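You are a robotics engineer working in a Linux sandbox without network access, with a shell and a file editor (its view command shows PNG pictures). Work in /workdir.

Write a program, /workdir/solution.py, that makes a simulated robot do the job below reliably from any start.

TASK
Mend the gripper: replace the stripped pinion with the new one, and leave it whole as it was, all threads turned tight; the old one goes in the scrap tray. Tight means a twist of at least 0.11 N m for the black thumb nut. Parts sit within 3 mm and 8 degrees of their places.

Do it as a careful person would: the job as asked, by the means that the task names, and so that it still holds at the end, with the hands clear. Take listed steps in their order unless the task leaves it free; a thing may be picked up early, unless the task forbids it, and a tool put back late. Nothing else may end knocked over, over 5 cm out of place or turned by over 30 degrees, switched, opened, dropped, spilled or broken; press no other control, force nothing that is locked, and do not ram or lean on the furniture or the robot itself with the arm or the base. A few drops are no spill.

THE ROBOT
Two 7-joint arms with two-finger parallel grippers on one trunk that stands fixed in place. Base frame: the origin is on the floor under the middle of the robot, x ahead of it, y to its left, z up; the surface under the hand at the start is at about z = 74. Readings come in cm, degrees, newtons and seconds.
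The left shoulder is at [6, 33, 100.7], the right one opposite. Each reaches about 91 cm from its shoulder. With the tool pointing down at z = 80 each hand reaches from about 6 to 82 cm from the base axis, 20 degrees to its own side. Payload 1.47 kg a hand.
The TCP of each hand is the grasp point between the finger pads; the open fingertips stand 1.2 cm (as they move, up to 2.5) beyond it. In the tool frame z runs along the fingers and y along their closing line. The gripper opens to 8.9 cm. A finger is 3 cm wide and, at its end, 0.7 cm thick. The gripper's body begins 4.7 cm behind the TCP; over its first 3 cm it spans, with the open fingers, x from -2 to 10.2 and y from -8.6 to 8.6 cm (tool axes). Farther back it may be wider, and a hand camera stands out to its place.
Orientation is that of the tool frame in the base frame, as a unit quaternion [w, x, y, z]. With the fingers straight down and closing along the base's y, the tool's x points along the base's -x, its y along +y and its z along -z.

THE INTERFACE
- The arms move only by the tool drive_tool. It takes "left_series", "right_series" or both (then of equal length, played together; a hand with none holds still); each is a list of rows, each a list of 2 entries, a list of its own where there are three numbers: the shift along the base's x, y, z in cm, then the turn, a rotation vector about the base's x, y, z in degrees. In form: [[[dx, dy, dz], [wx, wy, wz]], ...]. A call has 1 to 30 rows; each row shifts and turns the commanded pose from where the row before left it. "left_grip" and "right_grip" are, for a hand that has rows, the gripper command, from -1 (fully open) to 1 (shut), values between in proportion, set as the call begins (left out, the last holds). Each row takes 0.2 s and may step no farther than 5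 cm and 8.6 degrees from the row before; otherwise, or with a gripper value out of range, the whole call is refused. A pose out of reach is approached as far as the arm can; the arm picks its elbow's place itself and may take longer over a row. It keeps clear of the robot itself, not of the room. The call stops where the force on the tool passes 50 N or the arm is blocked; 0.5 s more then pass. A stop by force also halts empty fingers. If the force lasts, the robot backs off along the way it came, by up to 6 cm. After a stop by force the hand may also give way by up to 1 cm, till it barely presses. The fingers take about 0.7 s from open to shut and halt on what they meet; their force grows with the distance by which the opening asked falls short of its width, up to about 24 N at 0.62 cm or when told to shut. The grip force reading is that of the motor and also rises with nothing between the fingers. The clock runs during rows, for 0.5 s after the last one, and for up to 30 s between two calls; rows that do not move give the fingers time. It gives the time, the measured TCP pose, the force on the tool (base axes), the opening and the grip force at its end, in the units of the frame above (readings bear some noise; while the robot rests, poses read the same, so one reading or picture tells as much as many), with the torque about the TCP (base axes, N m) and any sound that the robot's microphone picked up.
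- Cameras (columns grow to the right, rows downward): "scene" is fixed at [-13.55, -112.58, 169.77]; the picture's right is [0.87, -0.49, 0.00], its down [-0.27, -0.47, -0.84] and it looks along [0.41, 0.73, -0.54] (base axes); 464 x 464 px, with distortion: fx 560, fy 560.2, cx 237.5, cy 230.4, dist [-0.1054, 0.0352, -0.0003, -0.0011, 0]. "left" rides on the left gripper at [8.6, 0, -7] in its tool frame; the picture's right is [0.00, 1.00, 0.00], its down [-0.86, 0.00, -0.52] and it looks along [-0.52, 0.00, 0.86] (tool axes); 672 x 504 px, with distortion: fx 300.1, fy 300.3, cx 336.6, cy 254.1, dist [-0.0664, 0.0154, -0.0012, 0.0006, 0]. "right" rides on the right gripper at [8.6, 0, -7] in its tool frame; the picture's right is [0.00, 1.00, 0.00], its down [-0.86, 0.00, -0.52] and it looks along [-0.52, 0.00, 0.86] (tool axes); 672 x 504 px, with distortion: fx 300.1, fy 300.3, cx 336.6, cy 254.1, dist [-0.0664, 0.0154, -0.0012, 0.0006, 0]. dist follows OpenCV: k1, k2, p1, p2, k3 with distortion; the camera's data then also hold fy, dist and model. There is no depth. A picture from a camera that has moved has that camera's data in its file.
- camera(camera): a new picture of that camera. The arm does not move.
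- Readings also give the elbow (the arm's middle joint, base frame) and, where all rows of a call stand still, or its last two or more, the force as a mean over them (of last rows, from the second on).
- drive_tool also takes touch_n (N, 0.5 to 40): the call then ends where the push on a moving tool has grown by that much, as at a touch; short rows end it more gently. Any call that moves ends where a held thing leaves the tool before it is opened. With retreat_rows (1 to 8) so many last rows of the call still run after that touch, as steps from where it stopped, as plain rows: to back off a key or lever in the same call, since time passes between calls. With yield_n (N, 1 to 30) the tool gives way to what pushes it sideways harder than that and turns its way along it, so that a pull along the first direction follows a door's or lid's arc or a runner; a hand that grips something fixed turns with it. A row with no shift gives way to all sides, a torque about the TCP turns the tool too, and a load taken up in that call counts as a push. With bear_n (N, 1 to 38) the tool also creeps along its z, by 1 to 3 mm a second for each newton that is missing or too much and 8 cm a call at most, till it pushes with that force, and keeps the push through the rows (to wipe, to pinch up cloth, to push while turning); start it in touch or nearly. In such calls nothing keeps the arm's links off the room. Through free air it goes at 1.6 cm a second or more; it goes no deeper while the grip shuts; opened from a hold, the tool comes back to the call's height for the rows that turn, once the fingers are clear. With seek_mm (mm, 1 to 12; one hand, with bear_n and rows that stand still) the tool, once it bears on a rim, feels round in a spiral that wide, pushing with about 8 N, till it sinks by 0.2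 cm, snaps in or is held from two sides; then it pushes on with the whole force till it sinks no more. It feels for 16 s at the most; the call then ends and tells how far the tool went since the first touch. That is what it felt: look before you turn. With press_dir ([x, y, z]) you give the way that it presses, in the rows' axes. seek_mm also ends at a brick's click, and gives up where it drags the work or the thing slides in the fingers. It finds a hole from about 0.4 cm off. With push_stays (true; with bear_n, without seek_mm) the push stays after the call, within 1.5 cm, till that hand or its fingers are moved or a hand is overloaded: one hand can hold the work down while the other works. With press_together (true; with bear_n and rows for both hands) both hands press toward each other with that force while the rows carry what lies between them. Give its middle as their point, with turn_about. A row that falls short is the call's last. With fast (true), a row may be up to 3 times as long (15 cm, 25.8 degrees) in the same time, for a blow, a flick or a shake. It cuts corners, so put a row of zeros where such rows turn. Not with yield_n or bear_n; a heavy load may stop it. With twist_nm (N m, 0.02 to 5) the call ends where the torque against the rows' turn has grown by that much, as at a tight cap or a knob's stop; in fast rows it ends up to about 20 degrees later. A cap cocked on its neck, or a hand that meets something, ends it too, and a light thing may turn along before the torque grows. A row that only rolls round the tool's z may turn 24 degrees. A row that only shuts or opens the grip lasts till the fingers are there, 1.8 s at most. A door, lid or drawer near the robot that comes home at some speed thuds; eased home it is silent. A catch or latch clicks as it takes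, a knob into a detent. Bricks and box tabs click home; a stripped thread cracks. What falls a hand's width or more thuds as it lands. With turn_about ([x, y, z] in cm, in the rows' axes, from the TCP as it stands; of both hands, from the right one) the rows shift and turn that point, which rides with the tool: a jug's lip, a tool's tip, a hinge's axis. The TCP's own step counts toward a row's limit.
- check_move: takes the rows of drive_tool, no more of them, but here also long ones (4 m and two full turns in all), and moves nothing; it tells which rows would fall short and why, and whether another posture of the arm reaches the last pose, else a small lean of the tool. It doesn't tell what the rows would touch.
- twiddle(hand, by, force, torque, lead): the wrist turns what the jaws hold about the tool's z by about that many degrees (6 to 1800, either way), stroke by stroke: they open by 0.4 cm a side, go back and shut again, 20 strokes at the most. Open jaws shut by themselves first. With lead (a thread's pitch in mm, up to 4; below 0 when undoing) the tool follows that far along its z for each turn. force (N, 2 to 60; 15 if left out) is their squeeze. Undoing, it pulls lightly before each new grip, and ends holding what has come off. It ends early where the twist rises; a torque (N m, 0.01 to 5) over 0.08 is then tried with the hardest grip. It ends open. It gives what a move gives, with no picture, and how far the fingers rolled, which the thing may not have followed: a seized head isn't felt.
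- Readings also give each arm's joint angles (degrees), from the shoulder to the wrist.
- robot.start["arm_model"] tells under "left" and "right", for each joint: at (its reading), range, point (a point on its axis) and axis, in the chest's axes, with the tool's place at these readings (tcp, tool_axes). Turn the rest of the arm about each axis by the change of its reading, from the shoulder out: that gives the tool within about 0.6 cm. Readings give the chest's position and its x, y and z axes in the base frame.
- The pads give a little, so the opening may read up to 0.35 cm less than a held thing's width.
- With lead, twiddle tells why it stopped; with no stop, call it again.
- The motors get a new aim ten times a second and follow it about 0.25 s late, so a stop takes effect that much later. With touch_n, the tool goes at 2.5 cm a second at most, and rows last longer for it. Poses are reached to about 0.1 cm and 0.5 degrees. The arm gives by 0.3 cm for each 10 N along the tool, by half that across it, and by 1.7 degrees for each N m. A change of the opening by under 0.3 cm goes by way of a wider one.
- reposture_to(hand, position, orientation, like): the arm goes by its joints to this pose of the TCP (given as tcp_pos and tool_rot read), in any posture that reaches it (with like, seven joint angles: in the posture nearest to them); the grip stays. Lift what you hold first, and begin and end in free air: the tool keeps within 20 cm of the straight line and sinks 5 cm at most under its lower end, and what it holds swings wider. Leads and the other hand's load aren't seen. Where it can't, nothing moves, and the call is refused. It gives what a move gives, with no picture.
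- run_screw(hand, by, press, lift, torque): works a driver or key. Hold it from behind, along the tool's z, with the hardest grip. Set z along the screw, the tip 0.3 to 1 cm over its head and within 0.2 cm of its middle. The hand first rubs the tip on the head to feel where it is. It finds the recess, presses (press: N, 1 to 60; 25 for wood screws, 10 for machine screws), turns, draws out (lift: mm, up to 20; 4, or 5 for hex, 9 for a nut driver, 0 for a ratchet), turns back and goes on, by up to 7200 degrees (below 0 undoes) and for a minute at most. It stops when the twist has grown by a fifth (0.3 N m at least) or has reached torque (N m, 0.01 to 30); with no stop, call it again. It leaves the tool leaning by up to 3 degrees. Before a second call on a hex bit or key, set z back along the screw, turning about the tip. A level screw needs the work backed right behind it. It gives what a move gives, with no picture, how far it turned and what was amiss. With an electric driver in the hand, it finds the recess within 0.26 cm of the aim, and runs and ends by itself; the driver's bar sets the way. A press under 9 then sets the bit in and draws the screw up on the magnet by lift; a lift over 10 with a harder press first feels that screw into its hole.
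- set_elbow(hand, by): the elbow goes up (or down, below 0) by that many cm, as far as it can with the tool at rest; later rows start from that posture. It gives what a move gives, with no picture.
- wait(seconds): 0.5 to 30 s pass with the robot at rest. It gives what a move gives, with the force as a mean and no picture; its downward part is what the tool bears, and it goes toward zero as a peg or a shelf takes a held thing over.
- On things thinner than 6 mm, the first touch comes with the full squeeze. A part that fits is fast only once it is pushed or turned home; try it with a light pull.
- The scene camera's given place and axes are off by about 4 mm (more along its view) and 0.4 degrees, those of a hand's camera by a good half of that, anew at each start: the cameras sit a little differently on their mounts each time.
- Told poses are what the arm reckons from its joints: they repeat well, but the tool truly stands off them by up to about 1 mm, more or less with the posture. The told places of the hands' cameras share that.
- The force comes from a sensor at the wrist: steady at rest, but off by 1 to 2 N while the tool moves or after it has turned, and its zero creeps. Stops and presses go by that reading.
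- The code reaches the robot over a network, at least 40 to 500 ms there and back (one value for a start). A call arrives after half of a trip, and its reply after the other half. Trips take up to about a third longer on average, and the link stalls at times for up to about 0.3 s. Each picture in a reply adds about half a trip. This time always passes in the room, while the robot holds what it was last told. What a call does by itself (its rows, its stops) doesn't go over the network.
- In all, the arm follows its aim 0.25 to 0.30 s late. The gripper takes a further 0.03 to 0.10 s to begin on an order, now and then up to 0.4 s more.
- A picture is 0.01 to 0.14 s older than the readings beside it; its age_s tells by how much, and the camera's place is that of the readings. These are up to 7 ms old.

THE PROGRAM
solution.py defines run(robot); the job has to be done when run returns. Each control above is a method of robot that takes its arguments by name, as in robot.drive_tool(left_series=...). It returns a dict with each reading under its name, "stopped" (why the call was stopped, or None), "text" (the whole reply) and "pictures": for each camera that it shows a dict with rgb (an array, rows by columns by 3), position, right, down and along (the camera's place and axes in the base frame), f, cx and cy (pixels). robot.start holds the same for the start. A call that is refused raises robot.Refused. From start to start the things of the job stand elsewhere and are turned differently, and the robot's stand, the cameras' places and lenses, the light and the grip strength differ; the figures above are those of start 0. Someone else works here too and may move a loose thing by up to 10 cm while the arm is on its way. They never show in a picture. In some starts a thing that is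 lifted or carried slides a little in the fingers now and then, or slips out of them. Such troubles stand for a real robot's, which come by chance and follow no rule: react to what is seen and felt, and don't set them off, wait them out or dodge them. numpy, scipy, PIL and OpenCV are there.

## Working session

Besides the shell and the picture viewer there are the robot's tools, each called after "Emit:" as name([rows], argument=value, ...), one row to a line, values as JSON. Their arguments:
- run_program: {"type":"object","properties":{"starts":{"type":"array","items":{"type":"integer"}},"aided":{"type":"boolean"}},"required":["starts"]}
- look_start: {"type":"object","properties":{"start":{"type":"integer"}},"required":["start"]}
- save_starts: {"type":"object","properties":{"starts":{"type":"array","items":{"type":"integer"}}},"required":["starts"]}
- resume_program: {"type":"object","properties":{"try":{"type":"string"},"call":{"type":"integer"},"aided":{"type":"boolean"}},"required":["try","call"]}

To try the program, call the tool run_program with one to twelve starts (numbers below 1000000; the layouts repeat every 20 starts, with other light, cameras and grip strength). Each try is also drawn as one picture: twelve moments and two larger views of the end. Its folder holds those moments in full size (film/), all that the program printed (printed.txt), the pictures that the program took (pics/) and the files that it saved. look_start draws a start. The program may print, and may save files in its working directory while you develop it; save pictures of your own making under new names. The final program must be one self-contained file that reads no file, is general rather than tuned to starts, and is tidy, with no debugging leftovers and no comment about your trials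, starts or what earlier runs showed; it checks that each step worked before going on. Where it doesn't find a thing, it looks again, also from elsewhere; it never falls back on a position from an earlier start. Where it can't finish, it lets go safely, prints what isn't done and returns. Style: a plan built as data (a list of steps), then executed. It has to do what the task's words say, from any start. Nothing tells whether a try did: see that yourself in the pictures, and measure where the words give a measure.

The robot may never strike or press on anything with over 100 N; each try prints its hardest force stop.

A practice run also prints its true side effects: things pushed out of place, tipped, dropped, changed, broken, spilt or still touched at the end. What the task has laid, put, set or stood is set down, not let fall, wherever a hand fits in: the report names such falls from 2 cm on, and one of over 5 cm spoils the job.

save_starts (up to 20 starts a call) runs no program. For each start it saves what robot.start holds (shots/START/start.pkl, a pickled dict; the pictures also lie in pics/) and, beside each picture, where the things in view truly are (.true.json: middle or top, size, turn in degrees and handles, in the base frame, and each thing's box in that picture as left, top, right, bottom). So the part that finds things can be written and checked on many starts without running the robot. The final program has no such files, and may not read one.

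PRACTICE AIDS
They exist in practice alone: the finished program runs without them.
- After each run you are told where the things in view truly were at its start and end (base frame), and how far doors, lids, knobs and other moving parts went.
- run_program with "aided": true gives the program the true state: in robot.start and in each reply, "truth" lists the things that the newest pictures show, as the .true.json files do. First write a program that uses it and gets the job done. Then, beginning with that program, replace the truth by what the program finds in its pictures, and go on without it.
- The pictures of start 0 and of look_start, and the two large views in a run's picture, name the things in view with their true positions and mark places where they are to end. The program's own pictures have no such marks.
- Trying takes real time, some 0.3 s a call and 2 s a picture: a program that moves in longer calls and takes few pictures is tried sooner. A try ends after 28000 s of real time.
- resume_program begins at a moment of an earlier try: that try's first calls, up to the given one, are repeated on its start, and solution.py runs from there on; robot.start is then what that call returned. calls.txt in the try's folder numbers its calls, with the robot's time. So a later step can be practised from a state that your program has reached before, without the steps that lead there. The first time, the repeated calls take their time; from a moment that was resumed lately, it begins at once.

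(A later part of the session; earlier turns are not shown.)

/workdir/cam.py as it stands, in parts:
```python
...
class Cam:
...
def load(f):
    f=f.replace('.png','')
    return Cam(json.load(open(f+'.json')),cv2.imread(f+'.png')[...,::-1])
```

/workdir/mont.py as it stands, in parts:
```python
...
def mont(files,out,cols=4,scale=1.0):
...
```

```bash
cd /workdir; cat > lib0.py <<'E'
import numpy as np, cv2, pickle, json
from scipy.spatial.transform import Rotation as Rot
DOWN=Rot.from_quat([0,1,0,0])
Z=np.zeros(3)
def q2r(q): return Rot.from_quat([q[1],q[2],q[3],q[0]])
def ori(yaw=0,pitch=0):
    return Rot.from_euler('z',yaw,degrees=True)*Rot.from_euler('y',pitch,degrees=True)*DOWN
def gcmd(gap): return 1-2*gap/8.9
def tiplen(gap): return np.sqrt(5.5**2-((gap-1.78)/2)**2)-3.0
def tr(o,*names):
    for t in o['truth']:
        if any(n in t['name'] for n in names) and 'centre' in t: P('     ',t['name'],t['centre'],t['yaw'],t['tilt'],t['foot_top_z'])
def P(*a):
    with open('log.txt','a') as f: print(*a,file=f)
def extra(o):
    return ' | '.join(l for l in o['text'].split('\n') if not l.startswith(('left_','right_','chest','clock','left joints','right joints','stops so')))
class Arm:
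    def __init__(s,robot,hand,yaw=None):
        s.r=robot;s.h=hand;s.upd(robot.start);s.n=0;s.sync()
        e=(s.R*DOWN.inv()).as_euler('ZYX',degrees=True);s.pitch=e[1]
        j=s.o[hand+'_joint angles'][6];g=(j+150)*(1 if hand=='left' else -1)
        s.yaw=e[0]+360*round((g-e[0])/360)
    def sync(s): s.c=s.p.copy();s.C=s.R
    def upd(s,o):
        s.o=o;s.p=np.array(o[s.h+'_tcp_pos'],float);s.R=q2r(o[s.h+'_tool_rot']);s.F=np.array(o[s.h+'_force']);s.gap=o[s.h+'_finger_gap'];return o
    def drive(s,rows,grip=None,**k):
        a={s.h+'_series':[[list(map(float,d)),list(map(float,w))] for d,w in rows]}
        if grip is not None:a[s.h+'_grip']=float(grip)
        o=s.upd(s.r.drive_tool(**a,**k))
        tot=np.sum([d for d,w in rows],axis=0)
        if o['stopped'] and "row's line" in o['stopped'] and np.linalg.norm(tot)>0:
            u=tot/np.linalg.norm(tot);s.c=s.c+u*((s.p-s.c)@u)
        elif o['stopped'] or 'bear_n' in k or 'yield_n' in k: s.sync()
        else:
            s.c=s.c+tot
            for d,w in rows:s.C=Rot.from_rotvec(w,degrees=True)*s.C
        return o
    def go(s,p,yaw=None,pitch=None,step=4,grip=None,**k):
        yaw=s.yaw if yaw is None else yaw;pitch=s.pitch if pitch is None else pitch
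        d=np.array(p,float)-s.c
        n=int(max(1,np.ceil(np.linalg.norm(d)/step),np.ceil(np.hypot(yaw-s.yaw,pitch-s.pitch)/7.5)))
        Rs=[s.C]+[ori(s.yaw+(yaw-s.yaw)*t,s.pitch+(pitch-s.pitch)*t) for t in np.arange(1,n+1)/n]
        rows=[(d/n,(b*a.inv()).as_rotvec(degrees=True)) for a,b in zip(Rs,Rs[1:])]
        s.yaw,s.pitch=yaw,pitch
        for i in range(0,n,30):
            o=s.drive(rows[i:i+30],grip,**k)
            if o['stopped']:
                if 'touch_n' not in k:P('STOP',o['stopped']);raise SystemError('stop')
                break
            if extra(o):P('  note',extra(o))
        return o
    def grip(s,gap): return s.drive([(Z,Z)],gcmd(gap))
    def pic(s,name='p',cam=None):
        o=s.r.camera(camera=cam or s.h)
        pickle.dump(o,open(name+'.pkl','wb'))
        return o
    def show(s,t=''):
        o=s.o;h=s.h
        P(h[0],t,o['clock'],'p',o[h+'_tcp_pos'],np.round((s.R*DOWN.inv()).as_euler('ZYX',degrees=True),1).tolist(),'F',o[h+'_force'],'T',o[h+'_torque'],'gap',o[h+'_finger_gap'],o[h+'_grip_force'],'j7',o[h+'_joint angles'][6],extra(o)[:400])
    def view(s,target,dist,yaw,pitch):
        R=ori(yaw,pitch)
        cam=np.array(target,float)-dist*R.apply([-0.517,0,0.856])
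        return s.go(cam-R.apply([8.6,0,-7]),yaw,pitch)
E
cat lib0.py > solution.py; cat >> solution.py <<'E'
def run(robot):
    L=Arm(robot,'left');R=Arm(robot,'right')
    L.go([48,30,100],270,0,grip=gcmd(2))
    R.go([48,-15,100],-270,0)
    R.go([48,-12,108],-270,-55);R.show()
    L.go([48,6,98],180,0);R.pic('h0')
    L.go([48,6,98],270,0);R.pic('h1')
    L.grip(7.2);R.pic('h2');L.grip(4)
    L.go([48,25,100])
    R.go([48,-8,90],-270,-33)
    R.go([48,-3,81],-270,-33,step=2);R.show();P(R.o['right_joint angles'],R.o['right_elbow']);o=R.pic('s0');P(list(o.keys()))
    tip=np.array([48,5.3,78.9]);u=ori(-270,-33).apply([0,0,1])
    R.go(tip-u*(tiplen(7.2)+4),step=2);R.pic('s1')
    R.go(tip-u*tiplen(7.2),step=.5,touch_n=5);R.show()
    R.grip(0);R.show('held');tr(R.pic('s2'),'body')
    L.go([47.8,14,93],270,0);L.show()
    L.go([47.8,11.4,91],270,0);L.show();L.pic('s3')
    P(robot.check_move(left_series=[[[0,0,-1],[0,0,0]]]*6)['text'])
    L.go([47.8,11.4,84.9],step=.5,touch_n=5);L.show()
    L.pic('s4','scene')
E
```

```text
(no output)
```

Emit:
run_program(starts=[8], aided=true)

```text
start 8: the program ran to its end; ended at 44 s after 27 calls; force stops 0; side effects: wj grip body is still touched; picture: runs/004_start8/film.png
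truly, at the start (base frame, cm): new pinion middle [49.2, 17.8, 76.0], turned 174.0 degrees; grey gear cover middle [48.0, 8.0, 80.6], turned -90.0 degrees; white toothed rack middle [46.1, 6.7, 80.2], turned -90.0 degrees; orange gripper finger middle [47.3, 4.6, 83.7], turned -90.0 degrees; black thumb nut middle [50.3, 3.2, 80.8], turned -90.0 degrees; orange gripper finger middle [48.7, 11.4, 83.7], turned 90.0 degrees; black thumb nut middle [45.7, 12.8, 80.8], turned -90.0 degrees; stripped pinion middle [48.0, 7.9, 80.2], turned -90.0 degrees; scrap tray top [46.5, -14.5, 75.2], turned -90.0 degrees; scrap tray middle [46.5, -14.5, 75.9], turned -90.0 degrees; teal gripper body middle [48.0, 8.0, 77.8], turned -90.0 degrees; grey work mat middle [44.5, 8.0, 74.9], turned -90.0 degrees; gripper leaflet middle [77.5, 6.1, 87.3], turned -87.0 degrees
truly, at the end (base frame, cm): new pinion middle [49.2, 17.8, 76.0], turned 174.0 degrees; grey gear cover middle [48.1, 8.0, 80.6], turned -90.0 degrees; white toothed rack middle [46.2, 6.7, 80.2], turned -90.0 degrees; white toothed rack middle [49.9, 9.3, 80.2], turned 90.0 degrees; orange gripper finger middle [47.3, 4.6, 83.7], turned -90.0 degrees; black thumb nut middle [50.4, 3.2, 80.8], turned -90.0 degrees; orange gripper finger middle [48.8, 11.4, 83.7], turned 90.0 degrees; black thumb nut middle [45.7, 12.8, 80.8], turned -90.0 degrees; stripped pinion middle [48.1, 7.9, 80.2], turned -90.0 degrees; teal gripper body middle [48.1, 8.0, 77.8], turned -90.0 degrees; grey work mat middle [44.5, 8.0, 74.9], turned -90.0 degrees; scrap tray middle [46.5, -14.5, 75.9], turned -90.0 degrees; gripper leaflet middle [77.5, 6.1, 87.3], turned -87.0 degrees
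```

```bash
cd /workdir; d=$(ls -d runs/*|tail -1); echo $d; cat $d/log.txt; tail -1 $d/calls.txt
cat >> cam.py <<'E'
def lp(f):
    o=pickle.load(open(f+'.pkl','rb'));return Cam(list(o['pictures'].values())[0])
def raw(f): return np.ascontiguousarray(lp(f).rgb[::-1,::-1,::-1])
E
python3 -c "
from cam import *;from mont import *;import os
d='$d/'
mont([raw(d+n) for n in 'h0 h1 h2 s0 s1 s2 s3 s4'.split() if os.path.exists(d+n+'.pkl')],'v/a.png',3,.9)"
```

```text
runs/004_start8
r  19.3 p [48.06, -12.0, 108.02] [89.7, -54.9, 0.3] F [0.8, 0.0, -0.1] T [0.0, 0.05, 0.12] gap 8.89 0.1 j7 74.2 
r  33.0 p [48.01, -3.03, 81.03] [90.1, -33.0, 0.1] F [0.1, -0.1, 0.2] T [-0.01, -0.01, 0.03] gap 8.89 0.0 j7 65.8 
[32.5, 17.9, -4.4, 127.1, 62.0, 34.6, 65.8] [17.98, -25.8, 126.99]
['stopped', 'text', 'taken', 'truth', 'pictures']
r  36.9 p [48.03, 4.28, 80.44] [90.2, -33.0, 0.1] F [-0.1, 0.3, 0.2] T [-0.06, -0.02, -0.01] gap 8.89 0.1 j7 72.9 
r held 38.6 p [48.02, 4.2, 80.45] [90.1, -33.1, 0.2] F [1.0, 0.0, -0.1] T [-0.11, 0.01, -0.01] gap 6.98 27.9 j7 72.9 
      teal gripper body [48.1, 8.0, 77.8] -90.0 0 [74.8, 80.9]
l  40.1 p [48.02, 13.85, 92.86] [-89.8, 0.1, -0.1] F [0.9, -0.7, -0.4] T [0.09, 0.13, 0.0] gap 3.98 0.1 j7 114.5 
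l  41.0 p [47.96, 11.24, 90.84] [-89.8, -0.1, -0.1] F [1.2, -0.8, -0.7] T [0.11, 0.18, -0.01] gap 3.98 0.0 j7 117.0 
every row is in reach
l  44.3 p [47.97, 11.24, 84.77] [-89.9, -0.1, -0.1] F [0.1, -0.3, 0.1] T [0.06, 0.01, 0.01] gap 3.98 0.0 j7 116.2 
27 44.4 s camera
```

View /workdir/v/a.png

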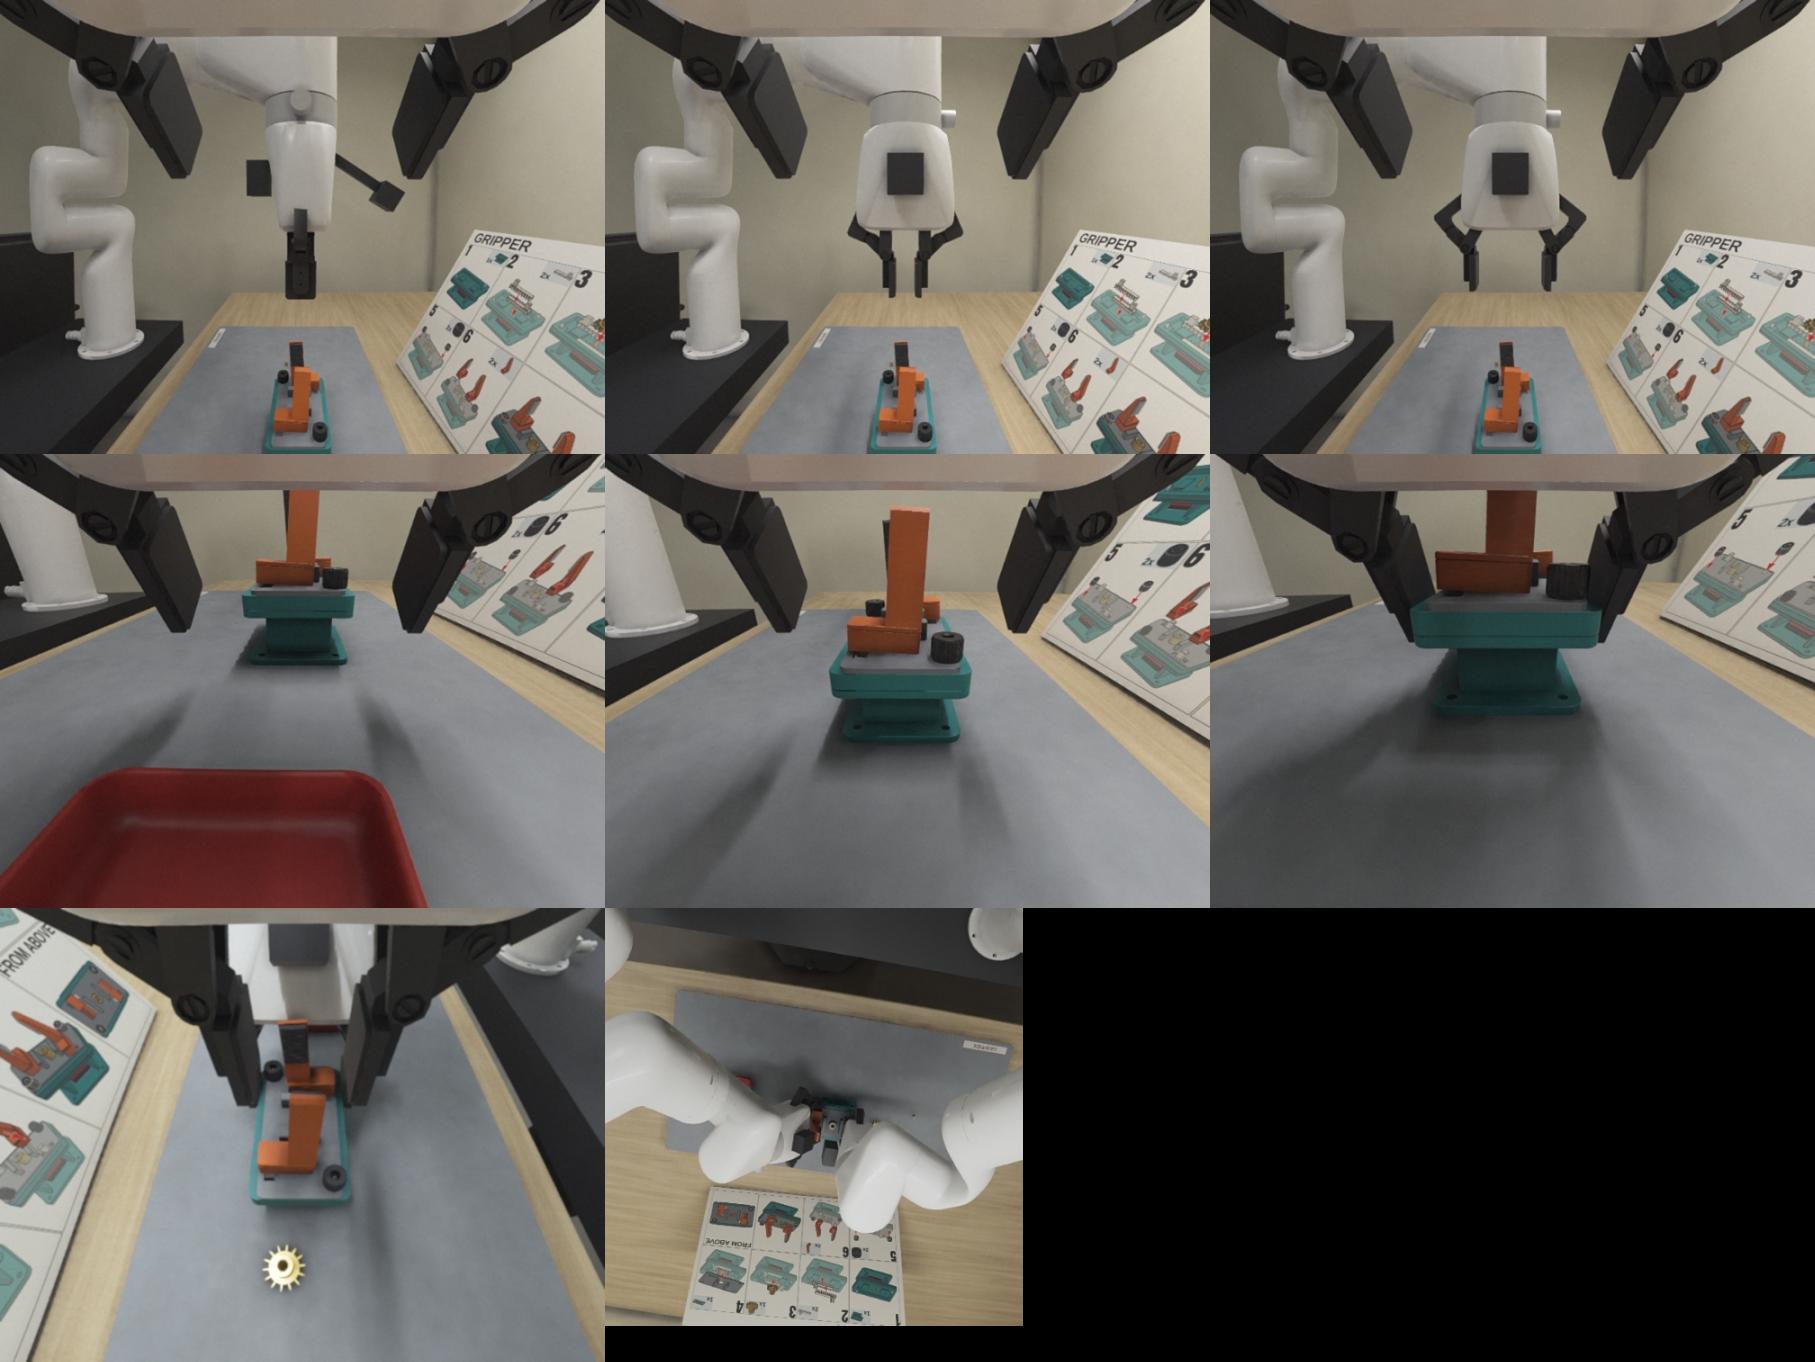

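```bash
cd /workdir; cat lib0.py > solution.py; cat >> solution.py <<'E'
def run(robot):
    L=Arm(robot,'left');R=Arm(robot,'right')
    R.drive([([0,0,-.2],Z)]);R.show('press')
    L.go([48.0,11.4,84.9]);L.show()
    L.grip(0);L.show('grip');tr(L.pic('g0'),'finger','rack','body')
    for k in range(12):
        o=L.drive([([0,0,.15],Z)]);L.show('pull');P('    R',o['right_force'],o['right_tcp_pos'])
        if L.F[2]<-30:return
    o=L.pic('g1');tr(o,'finger','rack','body')
    if L.F[2]<-3:return
    L.go([48,11.4,89],step=2);L.pic('g2')
    L.go([38,24,89]);L.go([38,24,80.3],touch_n=5)
    L.go([38,24,78.5],step=.1,touch_n=2);L.show('touch')
    L.grip(4);L.pic('g3');L.go([38,24,90]);tr(L.pic('g4'),'finger','rack','body')
    L.go([45.75,12.8,90],grip=gcmd(3));L.pic('n0')
    L.go([45.75,12.8,85]);L.pic('n1')
    L.go([45.75,12.8,82.95],step=.3,touch_n=3);L.show();L.pic('n2')
    L.go([45.75,12.8,82.95],300);L.show()
    o=L.upd(robot.twiddle(hand='left',by=-180,lead=-1.0,force=25));L.show('tw');P(o['text']);tr(L.pic('n3'),'nut','body')
E
```

```text
(no output)
```

Emit:
resume_program(try="004_start8", call=27, aided=true)

```text
start 8: the program ran to its end; ended at 104 s after 35 calls; force stops 0; side effects: wj grip body is still touched; picture: runs/005_start8/film.png
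truly, at the start (base frame, cm): new pinion middle [49.2, 17.8, 76.0], turned 174.0 degrees; grey gear cover middle [48.0, 8.0, 80.6], turned -90.0 degrees; white toothed rack middle [46.1, 6.7, 80.2], turned -90.0 degrees; orange gripper finger middle [47.3, 4.6, 83.7], turned -90.0 degrees; black thumb nut middle [50.3, 3.2, 80.8], turned -90.0 degrees; orange gripper finger middle [48.7, 11.4, 83.7], turned 90.0 degrees; black thumb nut middle [45.7, 12.8, 80.8], turned -90.0 degrees; stripped pinion middle [48.0, 7.9, 80.2], turned -90.0 degrees; scrap tray top [46.5, -14.5, 75.2], turned -90.0 degrees; scrap tray middle [46.5, -14.5, 75.9], turned -90.0 degrees; teal gripper body middle [48.0, 8.0, 77.8], turned -90.0 degrees; grey work mat middle [44.5, 8.0, 74.9], turned -90.0 degrees; gripper leaflet middle [77.5, 6.1, 87.3], turned -87.0 degrees
truly, at the end (base frame, cm): new pinion middle [49.2, 17.8, 76.0], turned 174.0 degrees; grey gear cover middle [48.0, 8.1, 80.6], turned -90.0 degrees; white toothed rack middle [46.1, 6.9, 80.2], turned -89.0 degrees; white toothed rack middle [49.9, 9.3, 80.2], turned 91.0 degrees; orange gripper finger middle [47.3, 4.8, 83.7], turned -89.0 degrees; black thumb nut middle [50.3, 3.3, 80.8], turned -90.0 degrees; orange gripper finger middle [39.0, 24.0, 78.2], turned 90.0 degrees; black thumb nut middle [45.7, 12.9, 80.8], turned 91.0 degrees; stripped pinion middle [48.0, 8.0, 80.2], turned -95.0 degrees; teal gripper body middle [48.0, 8.1, 77.8], turned -90.0 degrees; grey work mat middle [44.5, 8.0, 74.9], turned -90.0 degrees; scrap tray middle [46.5, -14.5, 75.9], turned -90.0 degrees; gripper leaflet middle [77.5, 6.1, 87.3], turned -87.0 degrees
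```

```bash
cd /workdir; cat > last.sh <<'E'
#!/bin/bash
# usage: last.sh "names" cols scale
d=$(ls -d runs/*|tail -1); echo $d; cat $d/log.txt | grep -v -e ^right_ -e ^left_ -e ^chest; tail -1 $d/calls.txt
[ -n "$1" ] && python3 -c "
from cam import *;from mont import *;import os
d='$d/'
mont([raw(d+n) for n in '$1'.split() if os.path.exists(d+n+'.pkl')],'v/a.png',${2:-3},${3:-.8})"
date
E
chmod +x last.sh; ./last.sh "g0 g1 g2 g3 g4 n0 n1 n2 n3"
```

```text
runs/005_start8
r press 45.2 p [48.06, 4.18, 80.44] [90.2, -33.1, 0.2] F [-2.7, -2.2, 6.0] T [-0.34, 0.13, 0.03] gap 6.98 27.7 j7 72.8 
l  46.0 p [48.06, 11.39, 84.91] [-89.9, -0.2, -0.0] F [0.0, -0.2, 0.1] T [0.04, -0.02, 0.01] gap 3.98 0.0 j7 116.0 
l grip 47.3 p [48.05, 11.4, 84.92] [-89.9, -0.2, -0.0] F [0.2, -0.1, 0.3] T [0.01, -0.04, 0.0] gap 1.79 28.0 j7 116.0 
      white toothed rack [46.2, 6.7, 80.2] -90.0 3 [79.0, 81.5]
      white toothed rack [49.9, 9.3, 80.2] 90.0 0 [79.0, 81.4]
      orange gripper finger [47.4, 4.6, 83.7] -90.0 3 [80.2, 87.2]
      orange gripper finger [49.0, 11.4, 83.7] 90.0 0 [80.3, 87.1]
      teal gripper body [48.1, 8.0, 77.8] -90.0 0 [74.8, 80.9]
l pull 48.2 p [48.03, 11.41, 85.0] [-89.9, -0.2, -0.0] F [0.4, -0.1, 0.2] T [0.03, 0.04, 0.0] gap 1.79 28.0 j7 116.1 
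    R [-1.4, -0.2, 5.3] [48.07, 4.18, 80.44]
l pull 49.0 p [48.01, 11.41, 85.02] [-89.8, 0.0, -0.2] F [0.9, -0.8, -4.1] T [0.07, -0.05, 0.02] gap 1.79 27.6 j7 116.2 
    R [-0.3, -0.7, 4.9] [48.06, 4.18, 80.44]
l pull 49.8 p [48.0, 11.46, 85.07] [-89.8, 0.2, -0.2] F [0.6, -0.1, -6.2] T [0.18, 0.03, 0.0] gap 1.79 28.1 j7 116.3 
    R [-1.3, -0.8, 4.8] [48.01, 4.25, 80.44]
l pull 50.6 p [47.97, 11.49, 85.14] [-89.8, 0.3, -0.2] F [1.0, 0.5, -8.7] T [0.23, 0.02, 0.02] gap 1.79 27.7 j7 116.5 
    R [-1.2, 0.1, 5.3] [48.0, 4.29, 80.5]
l pull 51.6 p [48.05, 11.4, 85.7] [-89.9, -0.2, -0.0] F [0.1, -0.1, 0.2] T [0.01, 0.02, 0.0] gap 1.79 28.5 j7 116.1 heard: pop
    R [-1.4, -0.1, 5.9] [48.03, 4.3, 80.43]
l pull 52.4 p [48.02, 11.44, 85.77] [-89.9, -0.2, -0.0] F [0.0, 0.0, 0.0] T [0.01, 0.0, 0.0] gap 1.79 27.6 j7 116.1 
    R [-1.2, 0.6, 5.2] [48.03, 4.3, 80.43]
l pull 53.2 p [48.02, 11.44, 85.89] [-89.9, -0.2, -0.0] F [-0.1, 0.1, -0.1] T [-0.01, -0.02, 0.01] gap 1.79 28.3 j7 116.1 
    R [-1.2, 0.9, 5.2] [48.03, 4.29, 80.43]
l pull 54.0 p [48.02, 11.43, 86.1] [-89.9, -0.2, -0.0] F [-0.4, -0.1, 0.0] T [0.01, -0.06, 0.0] gap 1.79 27.3 j7 116.2 
    R [-0.4, 1.2, 4.5] [48.03, 4.29, 80.43]
l pull 54.8 p [48.03, 11.44, 86.2] [-89.9, -0.2, -0.0] F [0.0, 0.1, -0.1] T [-0.01, 0.0, 0.0] gap 1.79 27.8 j7 116.2 
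    R [-0.5, 1.2, 4.7] [48.03, 4.3, 80.43]
l pull 55.6 p [48.01, 11.34, 86.43] [-89.9, -0.2, -0.0] F [-0.6, -0.2, 0.0] T [0.03, -0.08, -0.01] gap 1.79 27.7 j7 116.3 
    R [-1.0, 1.2, 4.7] [48.03, 4.29, 80.43]
l pull 56.4 p [47.99, 11.45, 86.52] [-89.9, -0.2, -0.0] F [0.2, -0.2, 0.1] T [0.04, 0.02, -0.01] gap 1.79 27.9 j7 116.2 
    R [-0.6, 1.0, 5.0] [48.03, 4.29, 80.43]
l pull 57.2 p [47.99, 11.44, 86.63] [-89.9, -0.2, -0.0] F [-0.2, 0.0, 0.0] T [0.01, -0.03, -0.01] gap 1.79 27.9 j7 116.2 
    R [-0.7, 1.0, 4.8] [48.03, 4.29, 80.43]
      white toothed rack [46.2, 6.9, 80.2] -89.0 3 [79.0, 81.5]
      white toothed rack [49.9, 9.4, 80.2] 91.0 0 [79.0, 81.4]
      orange gripper finger [47.3, 4.8, 83.7] -89.0 3 [80.2, 87.2]
      orange gripper finger [49.0, 11.5, 85.4] 90.0 0 [82.0, 88.8]
      teal gripper body [48.0, 8.1, 77.8] -90.0 0 [74.8, 80.9]
l touch 67.0 p [38.03, 24.01, 79.41] [-89.9, -0.2, -0.0] F [0.1, 0.1, -0.3] T [-0.01, 0.0, 0.0] gap 1.79 28.3 j7 107.7 stopped in row 11 (left hand): the force on the tool changed by as much as was asked; the commanded pose now lies on the row's line, as far along as the tool got
      white toothed rack [46.2, 6.8, 80.2] -90.0 3 [79.0, 81.5]
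      white toothed rack [49.9, 9.3, 80.2] 91.0 0 [79.0, 81.4]
      orange gripper finger [47.3, 4.8, 83.7] -90.0 3 [80.2, 87.2]
      orange gripper finger [39.0, 24.0, 78.2] 90.0 0 [74.8, 81.6]
      teal gripper body [48.0, 8.1, 77.8] -90.0 0 [74.8, 80.9]
l  74.2 p [45.76, 12.78, 82.94] [-89.9, -0.2, -0.0] F [0.0, -0.2, -0.1] T [0.03, -0.01, 0.0] gap 3.0 0.1 j7 116.1 
l  75.7 p [45.76, 12.77, 82.96] [-60.0, -0.2, -0.0] F [-0.1, 0.1, 0.2] T [-0.01, -0.02, 0.01] gap 3.0 0.0 j7 145.7 
l tw 103.5 p [45.7, 12.86, 82.97] [-60.1, 0.2, 0.1] F [-0.3, 0.2, 0.0] T [-0.03, -0.04, 0.0] gap 2.26 0.0 j7 146.3 fingers rolled: -180.0 | strokes: 3
clock: 103.5
fingers rolled: -180.0
strokes: 3
      black thumb nut [50.3, 3.3, 80.8] -90.0 0 [80.2, 81.4]
      black thumb nut [45.7, 12.9, 80.8] 91.0 0 [80.2, 81.4]
      teal gripper body [48.0, 8.1, 77.8] -90.0 0 [74.8, 80.9]
62 103.5 s camera
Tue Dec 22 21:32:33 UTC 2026
```

View /workdir/v/a.png

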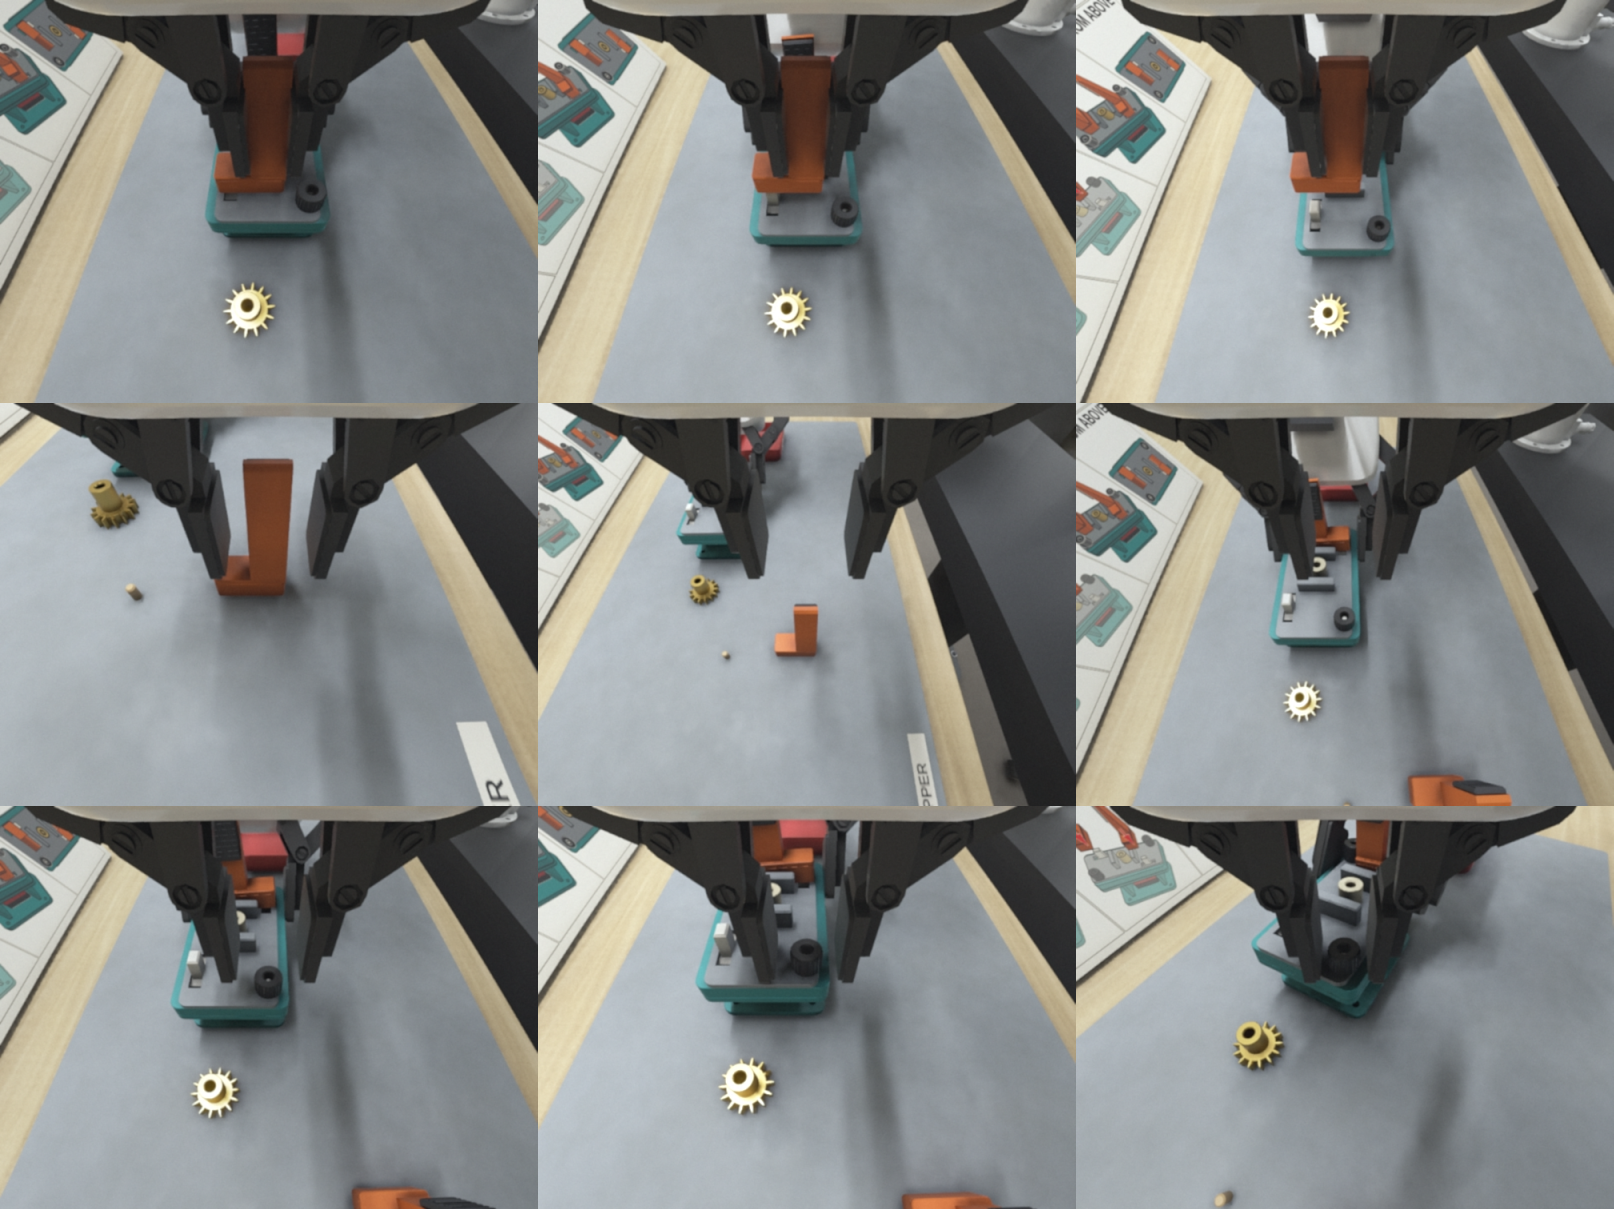

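```bash
cd /workdir; cat lib0.py > solution.py; cat >> solution.py <<'E'
import time
def roll(A,deg,grip=None,step=24,**k):
    n=int(np.ceil(abs(deg)/step));ax=-A.C.apply([0,0,1])
    o=A.drive([(Z,ax*deg/n)]*n,grip,**k);A.yaw+=deg;return o
def run(robot):
    L=Arm(robot,'left');R=Arm(robot,'right')
    L.go([45.7,12.86,82.97],300,0);L.show()
    roll(L,-120,step=23);L.show()
    for k in range(30):
        L.grip(0);L.show('grip')
        o=roll(L,135,step=23);L.show('roll');tr(o,'nut')
        z=L.p[2]
        L.drive([([0,0,.15],Z)]);L.show('pull')
        if L.F[2]>-1.2 and L.p[2]-z>.08:break
        L.drive([([0,0,L.p[2]-L.c[2]],Z)],gcmd(2.4))
        roll(L,-135,step=23)
    L.pic('n0')
    L.drive([([0,0,.15],Z)]*6,touch_n=3);L.show('up');L.pic('n1')
    L.go([45.7,12.86,87],270,touch_n=5);L.pic('n2')
E
```

```text
(no output)
```

Emit:
resume_program(try="005_start8", call=62, aided=true)

```text
start 8: the program ran to its end; ended at 207 s after 80 calls; force stops 0; side effects: wj grip body is still touched; wj grip nut1 is still touched; picture: runs/006_start8/film.png
truly, at the start (base frame, cm): new pinion middle [49.2, 17.8, 76.0], turned 174.0 degrees; grey gear cover middle [48.0, 8.0, 80.6], turned -90.0 degrees; white toothed rack middle [46.1, 6.7, 80.2], turned -90.0 degrees; orange gripper finger middle [47.3, 4.6, 83.7], turned -90.0 degrees; black thumb nut middle [50.3, 3.2, 80.8], turned -90.0 degrees; orange gripper finger middle [48.7, 11.4, 83.7], turned 90.0 degrees; black thumb nut middle [45.7, 12.8, 80.8], turned -90.0 degrees; stripped pinion middle [48.0, 7.9, 80.2], turned -90.0 degrees; scrap tray top [46.5, -14.5, 75.2], turned -90.0 degrees; scrap tray middle [46.5, -14.5, 75.9], turned -90.0 degrees; teal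 gripper body middle [48.0, 8.0, 77.8], turned -90.0 degrees; grey work mat middle [44.5, 8.0, 74.9], turned -90.0 degrees; gripper leaflet middle [77.5, 6.1, 87.3], turned -87.0 degrees
truly, at the end (base frame, cm): new pinion middle [49.2, 17.8, 76.0], turned 174.0 degrees; grey gear cover middle [48.0, 8.1, 80.6], turned -90.0 degrees; white toothed rack middle [46.1, 6.9, 80.2], turned -89.0 degrees; white toothed rack middle [49.9, 9.3, 80.2], turned 91.0 degrees; orange gripper finger middle [47.3, 4.8, 83.7], turned -89.0 degrees; black thumb nut middle [50.3, 3.3, 80.8], turned -90.0 degrees; orange gripper finger middle [39.0, 24.0, 78.2], turned 90.0 degrees; black thumb nut middle [45.7, 12.7, 84.7], turned -88.0 degrees; stripped pinion middle [48.0, 7.9, 80.2], turned -95.0 degrees; scrap tray top [46.5, -14.5, 75.2], turned -90.0 degrees; teal gripper body middle [48.0, 8.1, 77.8], turned -90.0 degrees; grey work mat middle [44.5, 8.0, 74.9], turned -90.0 degrees; scrap tray middle [46.5, -14.5, 75.9], turned -90.0 degrees; gripper leaflet middle [77.5, 6.1, 87.3], turned -87.0 degrees
```

```bash
cd /workdir; ./last.sh "n0 n1 n2" | cut -c1-170 | grep -v "nut \[50"
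```

```text
runs/006_start8
l  104.4 p [45.72, 12.81, 82.99] [-60.1, 0.2, 0.1] F [-0.1, 0.3, 0.2] T [-0.04, -0.02, 0.0] gap 2.26 0.0 j7 146.4 
l  106.2 p [45.7, 12.83, 82.98] [179.9, 0.1, -0.1] F [0.4, -0.1, -0.3] T [0.02, 0.05, 0.0] gap 2.26 0.0 j7 27.8 
l grip 107.2 p [45.7, 12.88, 82.96] [-180.0, 0.0, -0.2] F [-0.6, 1.4, 0.4] T [0.12, 0.01, 0.01] gap 1.56 28.0 j7 27.9 
l roll 109.0 p [45.68, 12.87, 82.99] [-45.0, 0.2, -0.2] F [-1.1, 3.0, 1.4] T [0.01, -0.02, 0.0] gap 1.56 27.9 j7 161.0 
      black thumb nut [45.7, 12.8, 80.8] -134.0 0 [80.2, 81.4]
l pull 109.8 p [45.68, 12.86, 83.0] [-45.1, 0.3, -0.2] F [-0.1, 2.7, 0.0] T [0.03, 0.02, -0.02] gap 1.56 28.4 j7 161.0 
l grip 114.0 p [45.7, 12.88, 83.03] [179.9, 0.2, -0.1] F [0.6, 1.7, -0.4] T [0.06, 0.09, -0.01] gap 1.56 27.5 j7 27.9 
l roll 115.8 p [45.67, 12.87, 83.06] [-44.8, 0.3, 0.0] F [-0.2, 2.9, 0.1] T [0.0, -0.03, 0.01] gap 1.56 28.2 j7 161.6 
      black thumb nut [45.7, 12.8, 80.9] 1.0 0 [80.3, 81.5]
l pull 116.7 p [45.65, 12.9, 83.08] [-45.0, 0.3, -0.1] F [-0.3, 2.0, -1.6] T [0.04, -0.03, 0.01] gap 1.56 27.7 j7 161.3 
l grip 120.5 p [45.72, 12.85, 83.09] [180.0, 0.1, -0.2] F [-0.3, 2.2, 0.9] T [0.11, 0.01, 0.01] gap 1.56 27.7 j7 28.3 
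l roll 122.3 p [45.67, 12.88, 83.12] [-44.6, 0.2, -0.1] F [-1.0, 2.7, 0.3] T [-0.03, -0.07, -0.01] gap 1.56 27.3 j7 161.8 
      black thumb nut [45.7, 12.8, 80.9] 136.0 0 [80.3, 81.5]
l pull 123.1 p [45.67, 12.87, 83.12] [-44.7, 0.3, -0.1] F [0.1, 2.6, -1.2] T [0.03, 0.0, 0.0] gap 1.56 28.1 j7 161.7 
l grip 127.3 p [45.65, 12.88, 83.14] [-180.0, 0.0, -0.2] F [-0.4, 2.3, 0.3] T [0.0, 0.08, 0.0] gap 1.56 28.3 j7 28.4 
l roll 129.1 p [45.67, 12.86, 83.17] [-45.0, 0.1, -0.1] F [0.1, 1.4, 0.5] T [0.04, 0.01, -0.02] gap 1.56 27.9 j7 161.2 
      black thumb nut [45.6, 12.8, 80.9] -89.0 0 [80.3, 81.5]
l pull 129.9 p [45.66, 12.87, 83.19] [-45.0, 0.2, -0.3] F [-0.6, 2.9, -0.6] T [-0.02, -0.04, 0.0] gap 1.56 28.0 j7 161.3 
l grip 133.8 p [45.71, 12.87, 83.22] [-180.0, -0.1, 0.0] F [-0.3, 2.4, 0.2] T [0.04, 0.03, 0.0] gap 1.56 28.1 j7 28.0 
l roll 135.6 p [45.69, 12.85, 83.25] [-45.0, 0.1, -0.0] F [-0.2, 2.9, 0.3] T [-0.01, -0.02, -0.02] gap 1.56 27.6 j7 161.8 
      black thumb nut [45.7, 12.8, 81.0] 46.0 0 [80.4, 81.6]
l pull 136.4 p [45.69, 12.88, 83.26] [-45.0, 0.3, 0.0] F [-0.9, 2.8, -0.4] T [0.0, 0.08, -0.02] gap 1.56 27.7 j7 161.7 
l grip 140.2 p [45.7, 12.85, 83.26] [-179.9, -0.1, -0.0] F [-0.3, 3.0, 1.3] T [0.11, 0.11, -0.02] gap 1.56 28.0 j7 28.1 
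l roll 142.0 p [45.66, 12.84, 83.29] [-44.7, 0.0, 0.1] F [-0.5, 3.0, 0.4] T [-0.08, -0.03, 0.0] gap 1.56 27.5 j7 162.3 
      black thumb nut [45.7, 12.8, 81.0] -179.0 0 [80.4, 81.6]
l pull 142.8 p [45.65, 12.91, 83.31] [-44.9, 0.1, 0.1] F [-0.2, 1.7, -1.8] T [0.01, -0.03, 0.01] gap 1.56 27.7 j7 162.0 
l grip 147.0 p [45.66, 12.87, 83.32] [-180.0, 0.0, -0.2] F [-0.5, 2.2, 1.1] T [0.06, 0.07, 0.0] gap 1.56 28.5 j7 28.5 
l roll 148.8 p [45.69, 12.86, 83.35] [-45.0, 0.1, -0.1] F [-0.4, 1.1, 0.9] T [-0.01, -0.02, 0.0] gap 1.56 27.8 j7 161.6 
      black thumb nut [45.7, 12.9, 81.0] -44.0 0 [80.4, 81.6]
l pull 149.6 p [45.68, 12.84, 83.39] [-45.0, 0.1, -0.0] F [-0.7, 2.6, -1.3] T [0.0, -0.03, 0.01] gap 1.56 27.9 j7 161.7 
l grip 153.7 p [45.68, 12.86, 83.38] [-179.8, 0.1, -0.3] F [0.1, 2.3, 0.5] T [0.08, 0.05, 0.01] gap 1.56 27.7 j7 28.9 
l roll 155.5 p [45.68, 12.88, 83.41] [-44.8, 0.2, -0.2] F [-0.2, 1.4, 0.2] T [0.0, -0.07, -0.01] gap 1.56 27.7 j7 162.0 
      black thumb nut [45.7, 12.8, 81.1] 91.0 0 [80.5, 81.7]
l pull 156.3 p [45.67, 12.88, 83.43] [-44.9, 0.3, -0.2] F [-0.8, 2.9, -0.9] T [-0.02, -0.06, 0.02] gap 1.56 28.3 j7 162.0 
l grip 160.5 p [45.71, 12.87, 83.43] [-180.0, 0.0, -0.3] F [0.4, 1.3, -0.6] T [0.06, 0.08, 0.01] gap 1.56 27.9 j7 27.8 
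l roll 162.3 p [45.67, 12.9, 83.45] [-44.7, -0.0, -0.1] F [-1.1, 3.1, 0.7] T [0.05, -0.03, -0.02] gap 1.56 27.7 j7 161.3 
      black thumb nut [45.7, 12.8, 81.1] -134.0 0 [80.5, 81.7]
l pull 163.1 p [45.65, 12.9, 83.45] [-44.8, -0.0, -0.1] F [-0.4, 2.6, -1.4] T [0.13, -0.03, 0.01] gap 1.56 27.9 j7 161.2 
l grip 167.3 p [45.65, 12.87, 83.46] [180.0, 0.1, -0.3] F [0.3, 1.2, -0.4] T [0.07, 0.0, 0.01] gap 1.56 27.7 j7 27.9 
l roll 169.1 p [45.68, 12.86, 83.49] [-45.0, 0.1, -0.1] F [0.5, 0.9, 0.1] T [0.02, -0.09, 0.01] gap 1.56 28.2 j7 161.2 
      black thumb nut [45.7, 12.8, 81.1] 1.0 0 [80.5, 81.7]
l pull 169.9 p [45.68, 12.85, 83.51] [-45.0, 0.2, -0.2] F [-0.6, 2.7, -1.4] T [0.02, -0.06, 0.01] gap 1.56 27.4 j7 161.2 
l grip 173.8 p [45.71, 12.84, 83.51] [-179.9, -0.1, -0.3] F [0.4, 1.8, 0.0] T [0.08, 0.04, 0.0] gap 1.56 27.8 j7 28.3 
l roll 175.6 p [45.68, 12.86, 83.54] [-44.9, 0.2, -0.1] F [-0.4, 1.2, 0.3] T [-0.01, -0.05, 0.01] gap 1.56 28.8 j7 161.6 
      black thumb nut [45.7, 12.8, 81.1] 136.0 0 [80.5, 81.7]
l pull 176.4 p [45.67, 12.85, 83.55] [-45.0, 0.3, -0.1] F [-0.8, 2.9, -1.2] T [-0.02, -0.07, 0.01] gap 1.56 28.3 j7 161.6 
l grip 180.8 p [45.76, 12.86, 83.59] [-180.0, -0.1, -0.2] F [0.1, 2.0, -0.2] T [0.06, 0.03, 0.0] gap 1.56 28.5 j7 27.9 
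l roll 182.6 p [45.68, 12.9, 83.61] [-44.6, 0.2, -0.2] F [-2.4, 3.4, 1.5] T [-0.05, -0.05, -0.02] gap 1.56 27.9 j7 161.9 
      black thumb nut [45.7, 12.8, 81.2] -89.0 0 [80.6, 81.8]
l pull 183.4 p [45.66, 12.89, 83.61] [-44.7, 0.3, -0.1] F [-0.1, 2.9, -1.5] T [-0.02, -0.04, 0.01] gap 1.56 27.9 j7 161.9 
l grip 187.2 p [45.74, 12.86, 83.59] [179.8, 0.1, -0.3] F [0.1, 1.7, -0.2] T [0.03, 0.03, 0.0] gap 1.56 28.2 j7 28.2 
l roll 189.1 p [45.67, 12.87, 83.62] [-44.7, -0.0, -0.1] F [-0.6, 3.1, 0.5] T [0.03, -0.03, -0.01] gap 1.56 28.1 j7 161.9 
      black thumb nut [45.7, 12.8, 81.2] 47.0 0 [80.6, 81.8]
l pull 189.9 p [45.67, 12.88, 83.62] [-44.8, -0.0, -0.1] F [-0.1, 3.0, -1.5] T [0.07, -0.04, 0.01] gap 1.56 27.3 j7 161.8 
l grip 194.1 p [45.71, 12.87, 83.64] [179.9, -0.0, -0.3] F [0.8, 1.8, -0.2] T [0.04, 0.01, 0.01] gap 1.56 27.8 j7 28.2 
l roll 195.9 p [45.69, 12.87, 83.67] [-44.8, 0.2, -0.2] F [-1.4, 3.5, 0.9] T [-0.05, -0.09, -0.01] gap 1.56 28.2 j7 161.8 
      black thumb nut [45.7, 12.8, 81.2] -178.0 0 [80.6, 81.8]
l pull 196.7 p [45.66, 12.9, 83.69] [-45.1, 0.2, -0.2] F [-0.5, 2.2, -1.4] T [-0.03, 0.0, 0.02] gap 1.56 28.0 j7 161.5 
l grip 200.5 p [45.72, 12.88, 83.66] [-180.0, 0.0, -0.2] F [1.0, 0.4, -0.4] T [0.01, 0.06, 0.01] gap 1.56 28.1 j7 28.2 
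l roll 202.3 p [45.71, 12.85, 83.68] [-45.0, 0.2, -0.1] F [-0.5, 1.2, 0.3] T [-0.03, -0.02, -0.01] gap 1.56 27.9 j7 161.8 
      black thumb nut [45.7, 12.8, 81.3] -43.0 0 [80.7, 81.9]
l pull 203.1 p [45.68, 12.88, 83.83] [-45.2, 0.1, -0.0] F [-0.7, 1.1, -0.1] T [-0.05, -0.05, 0.0] gap 1.56 27.9 j7 161.6 
l up 205.0 p [45.73, 12.82, 84.75] [-45.2, 0.1, -0.0] F [-0.1, 0.0, 0.0] T [-0.01, -0.01, 0.0] gap 1.56 27.6 j7 161.6 
142 207.0 s camera
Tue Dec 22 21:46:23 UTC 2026
```

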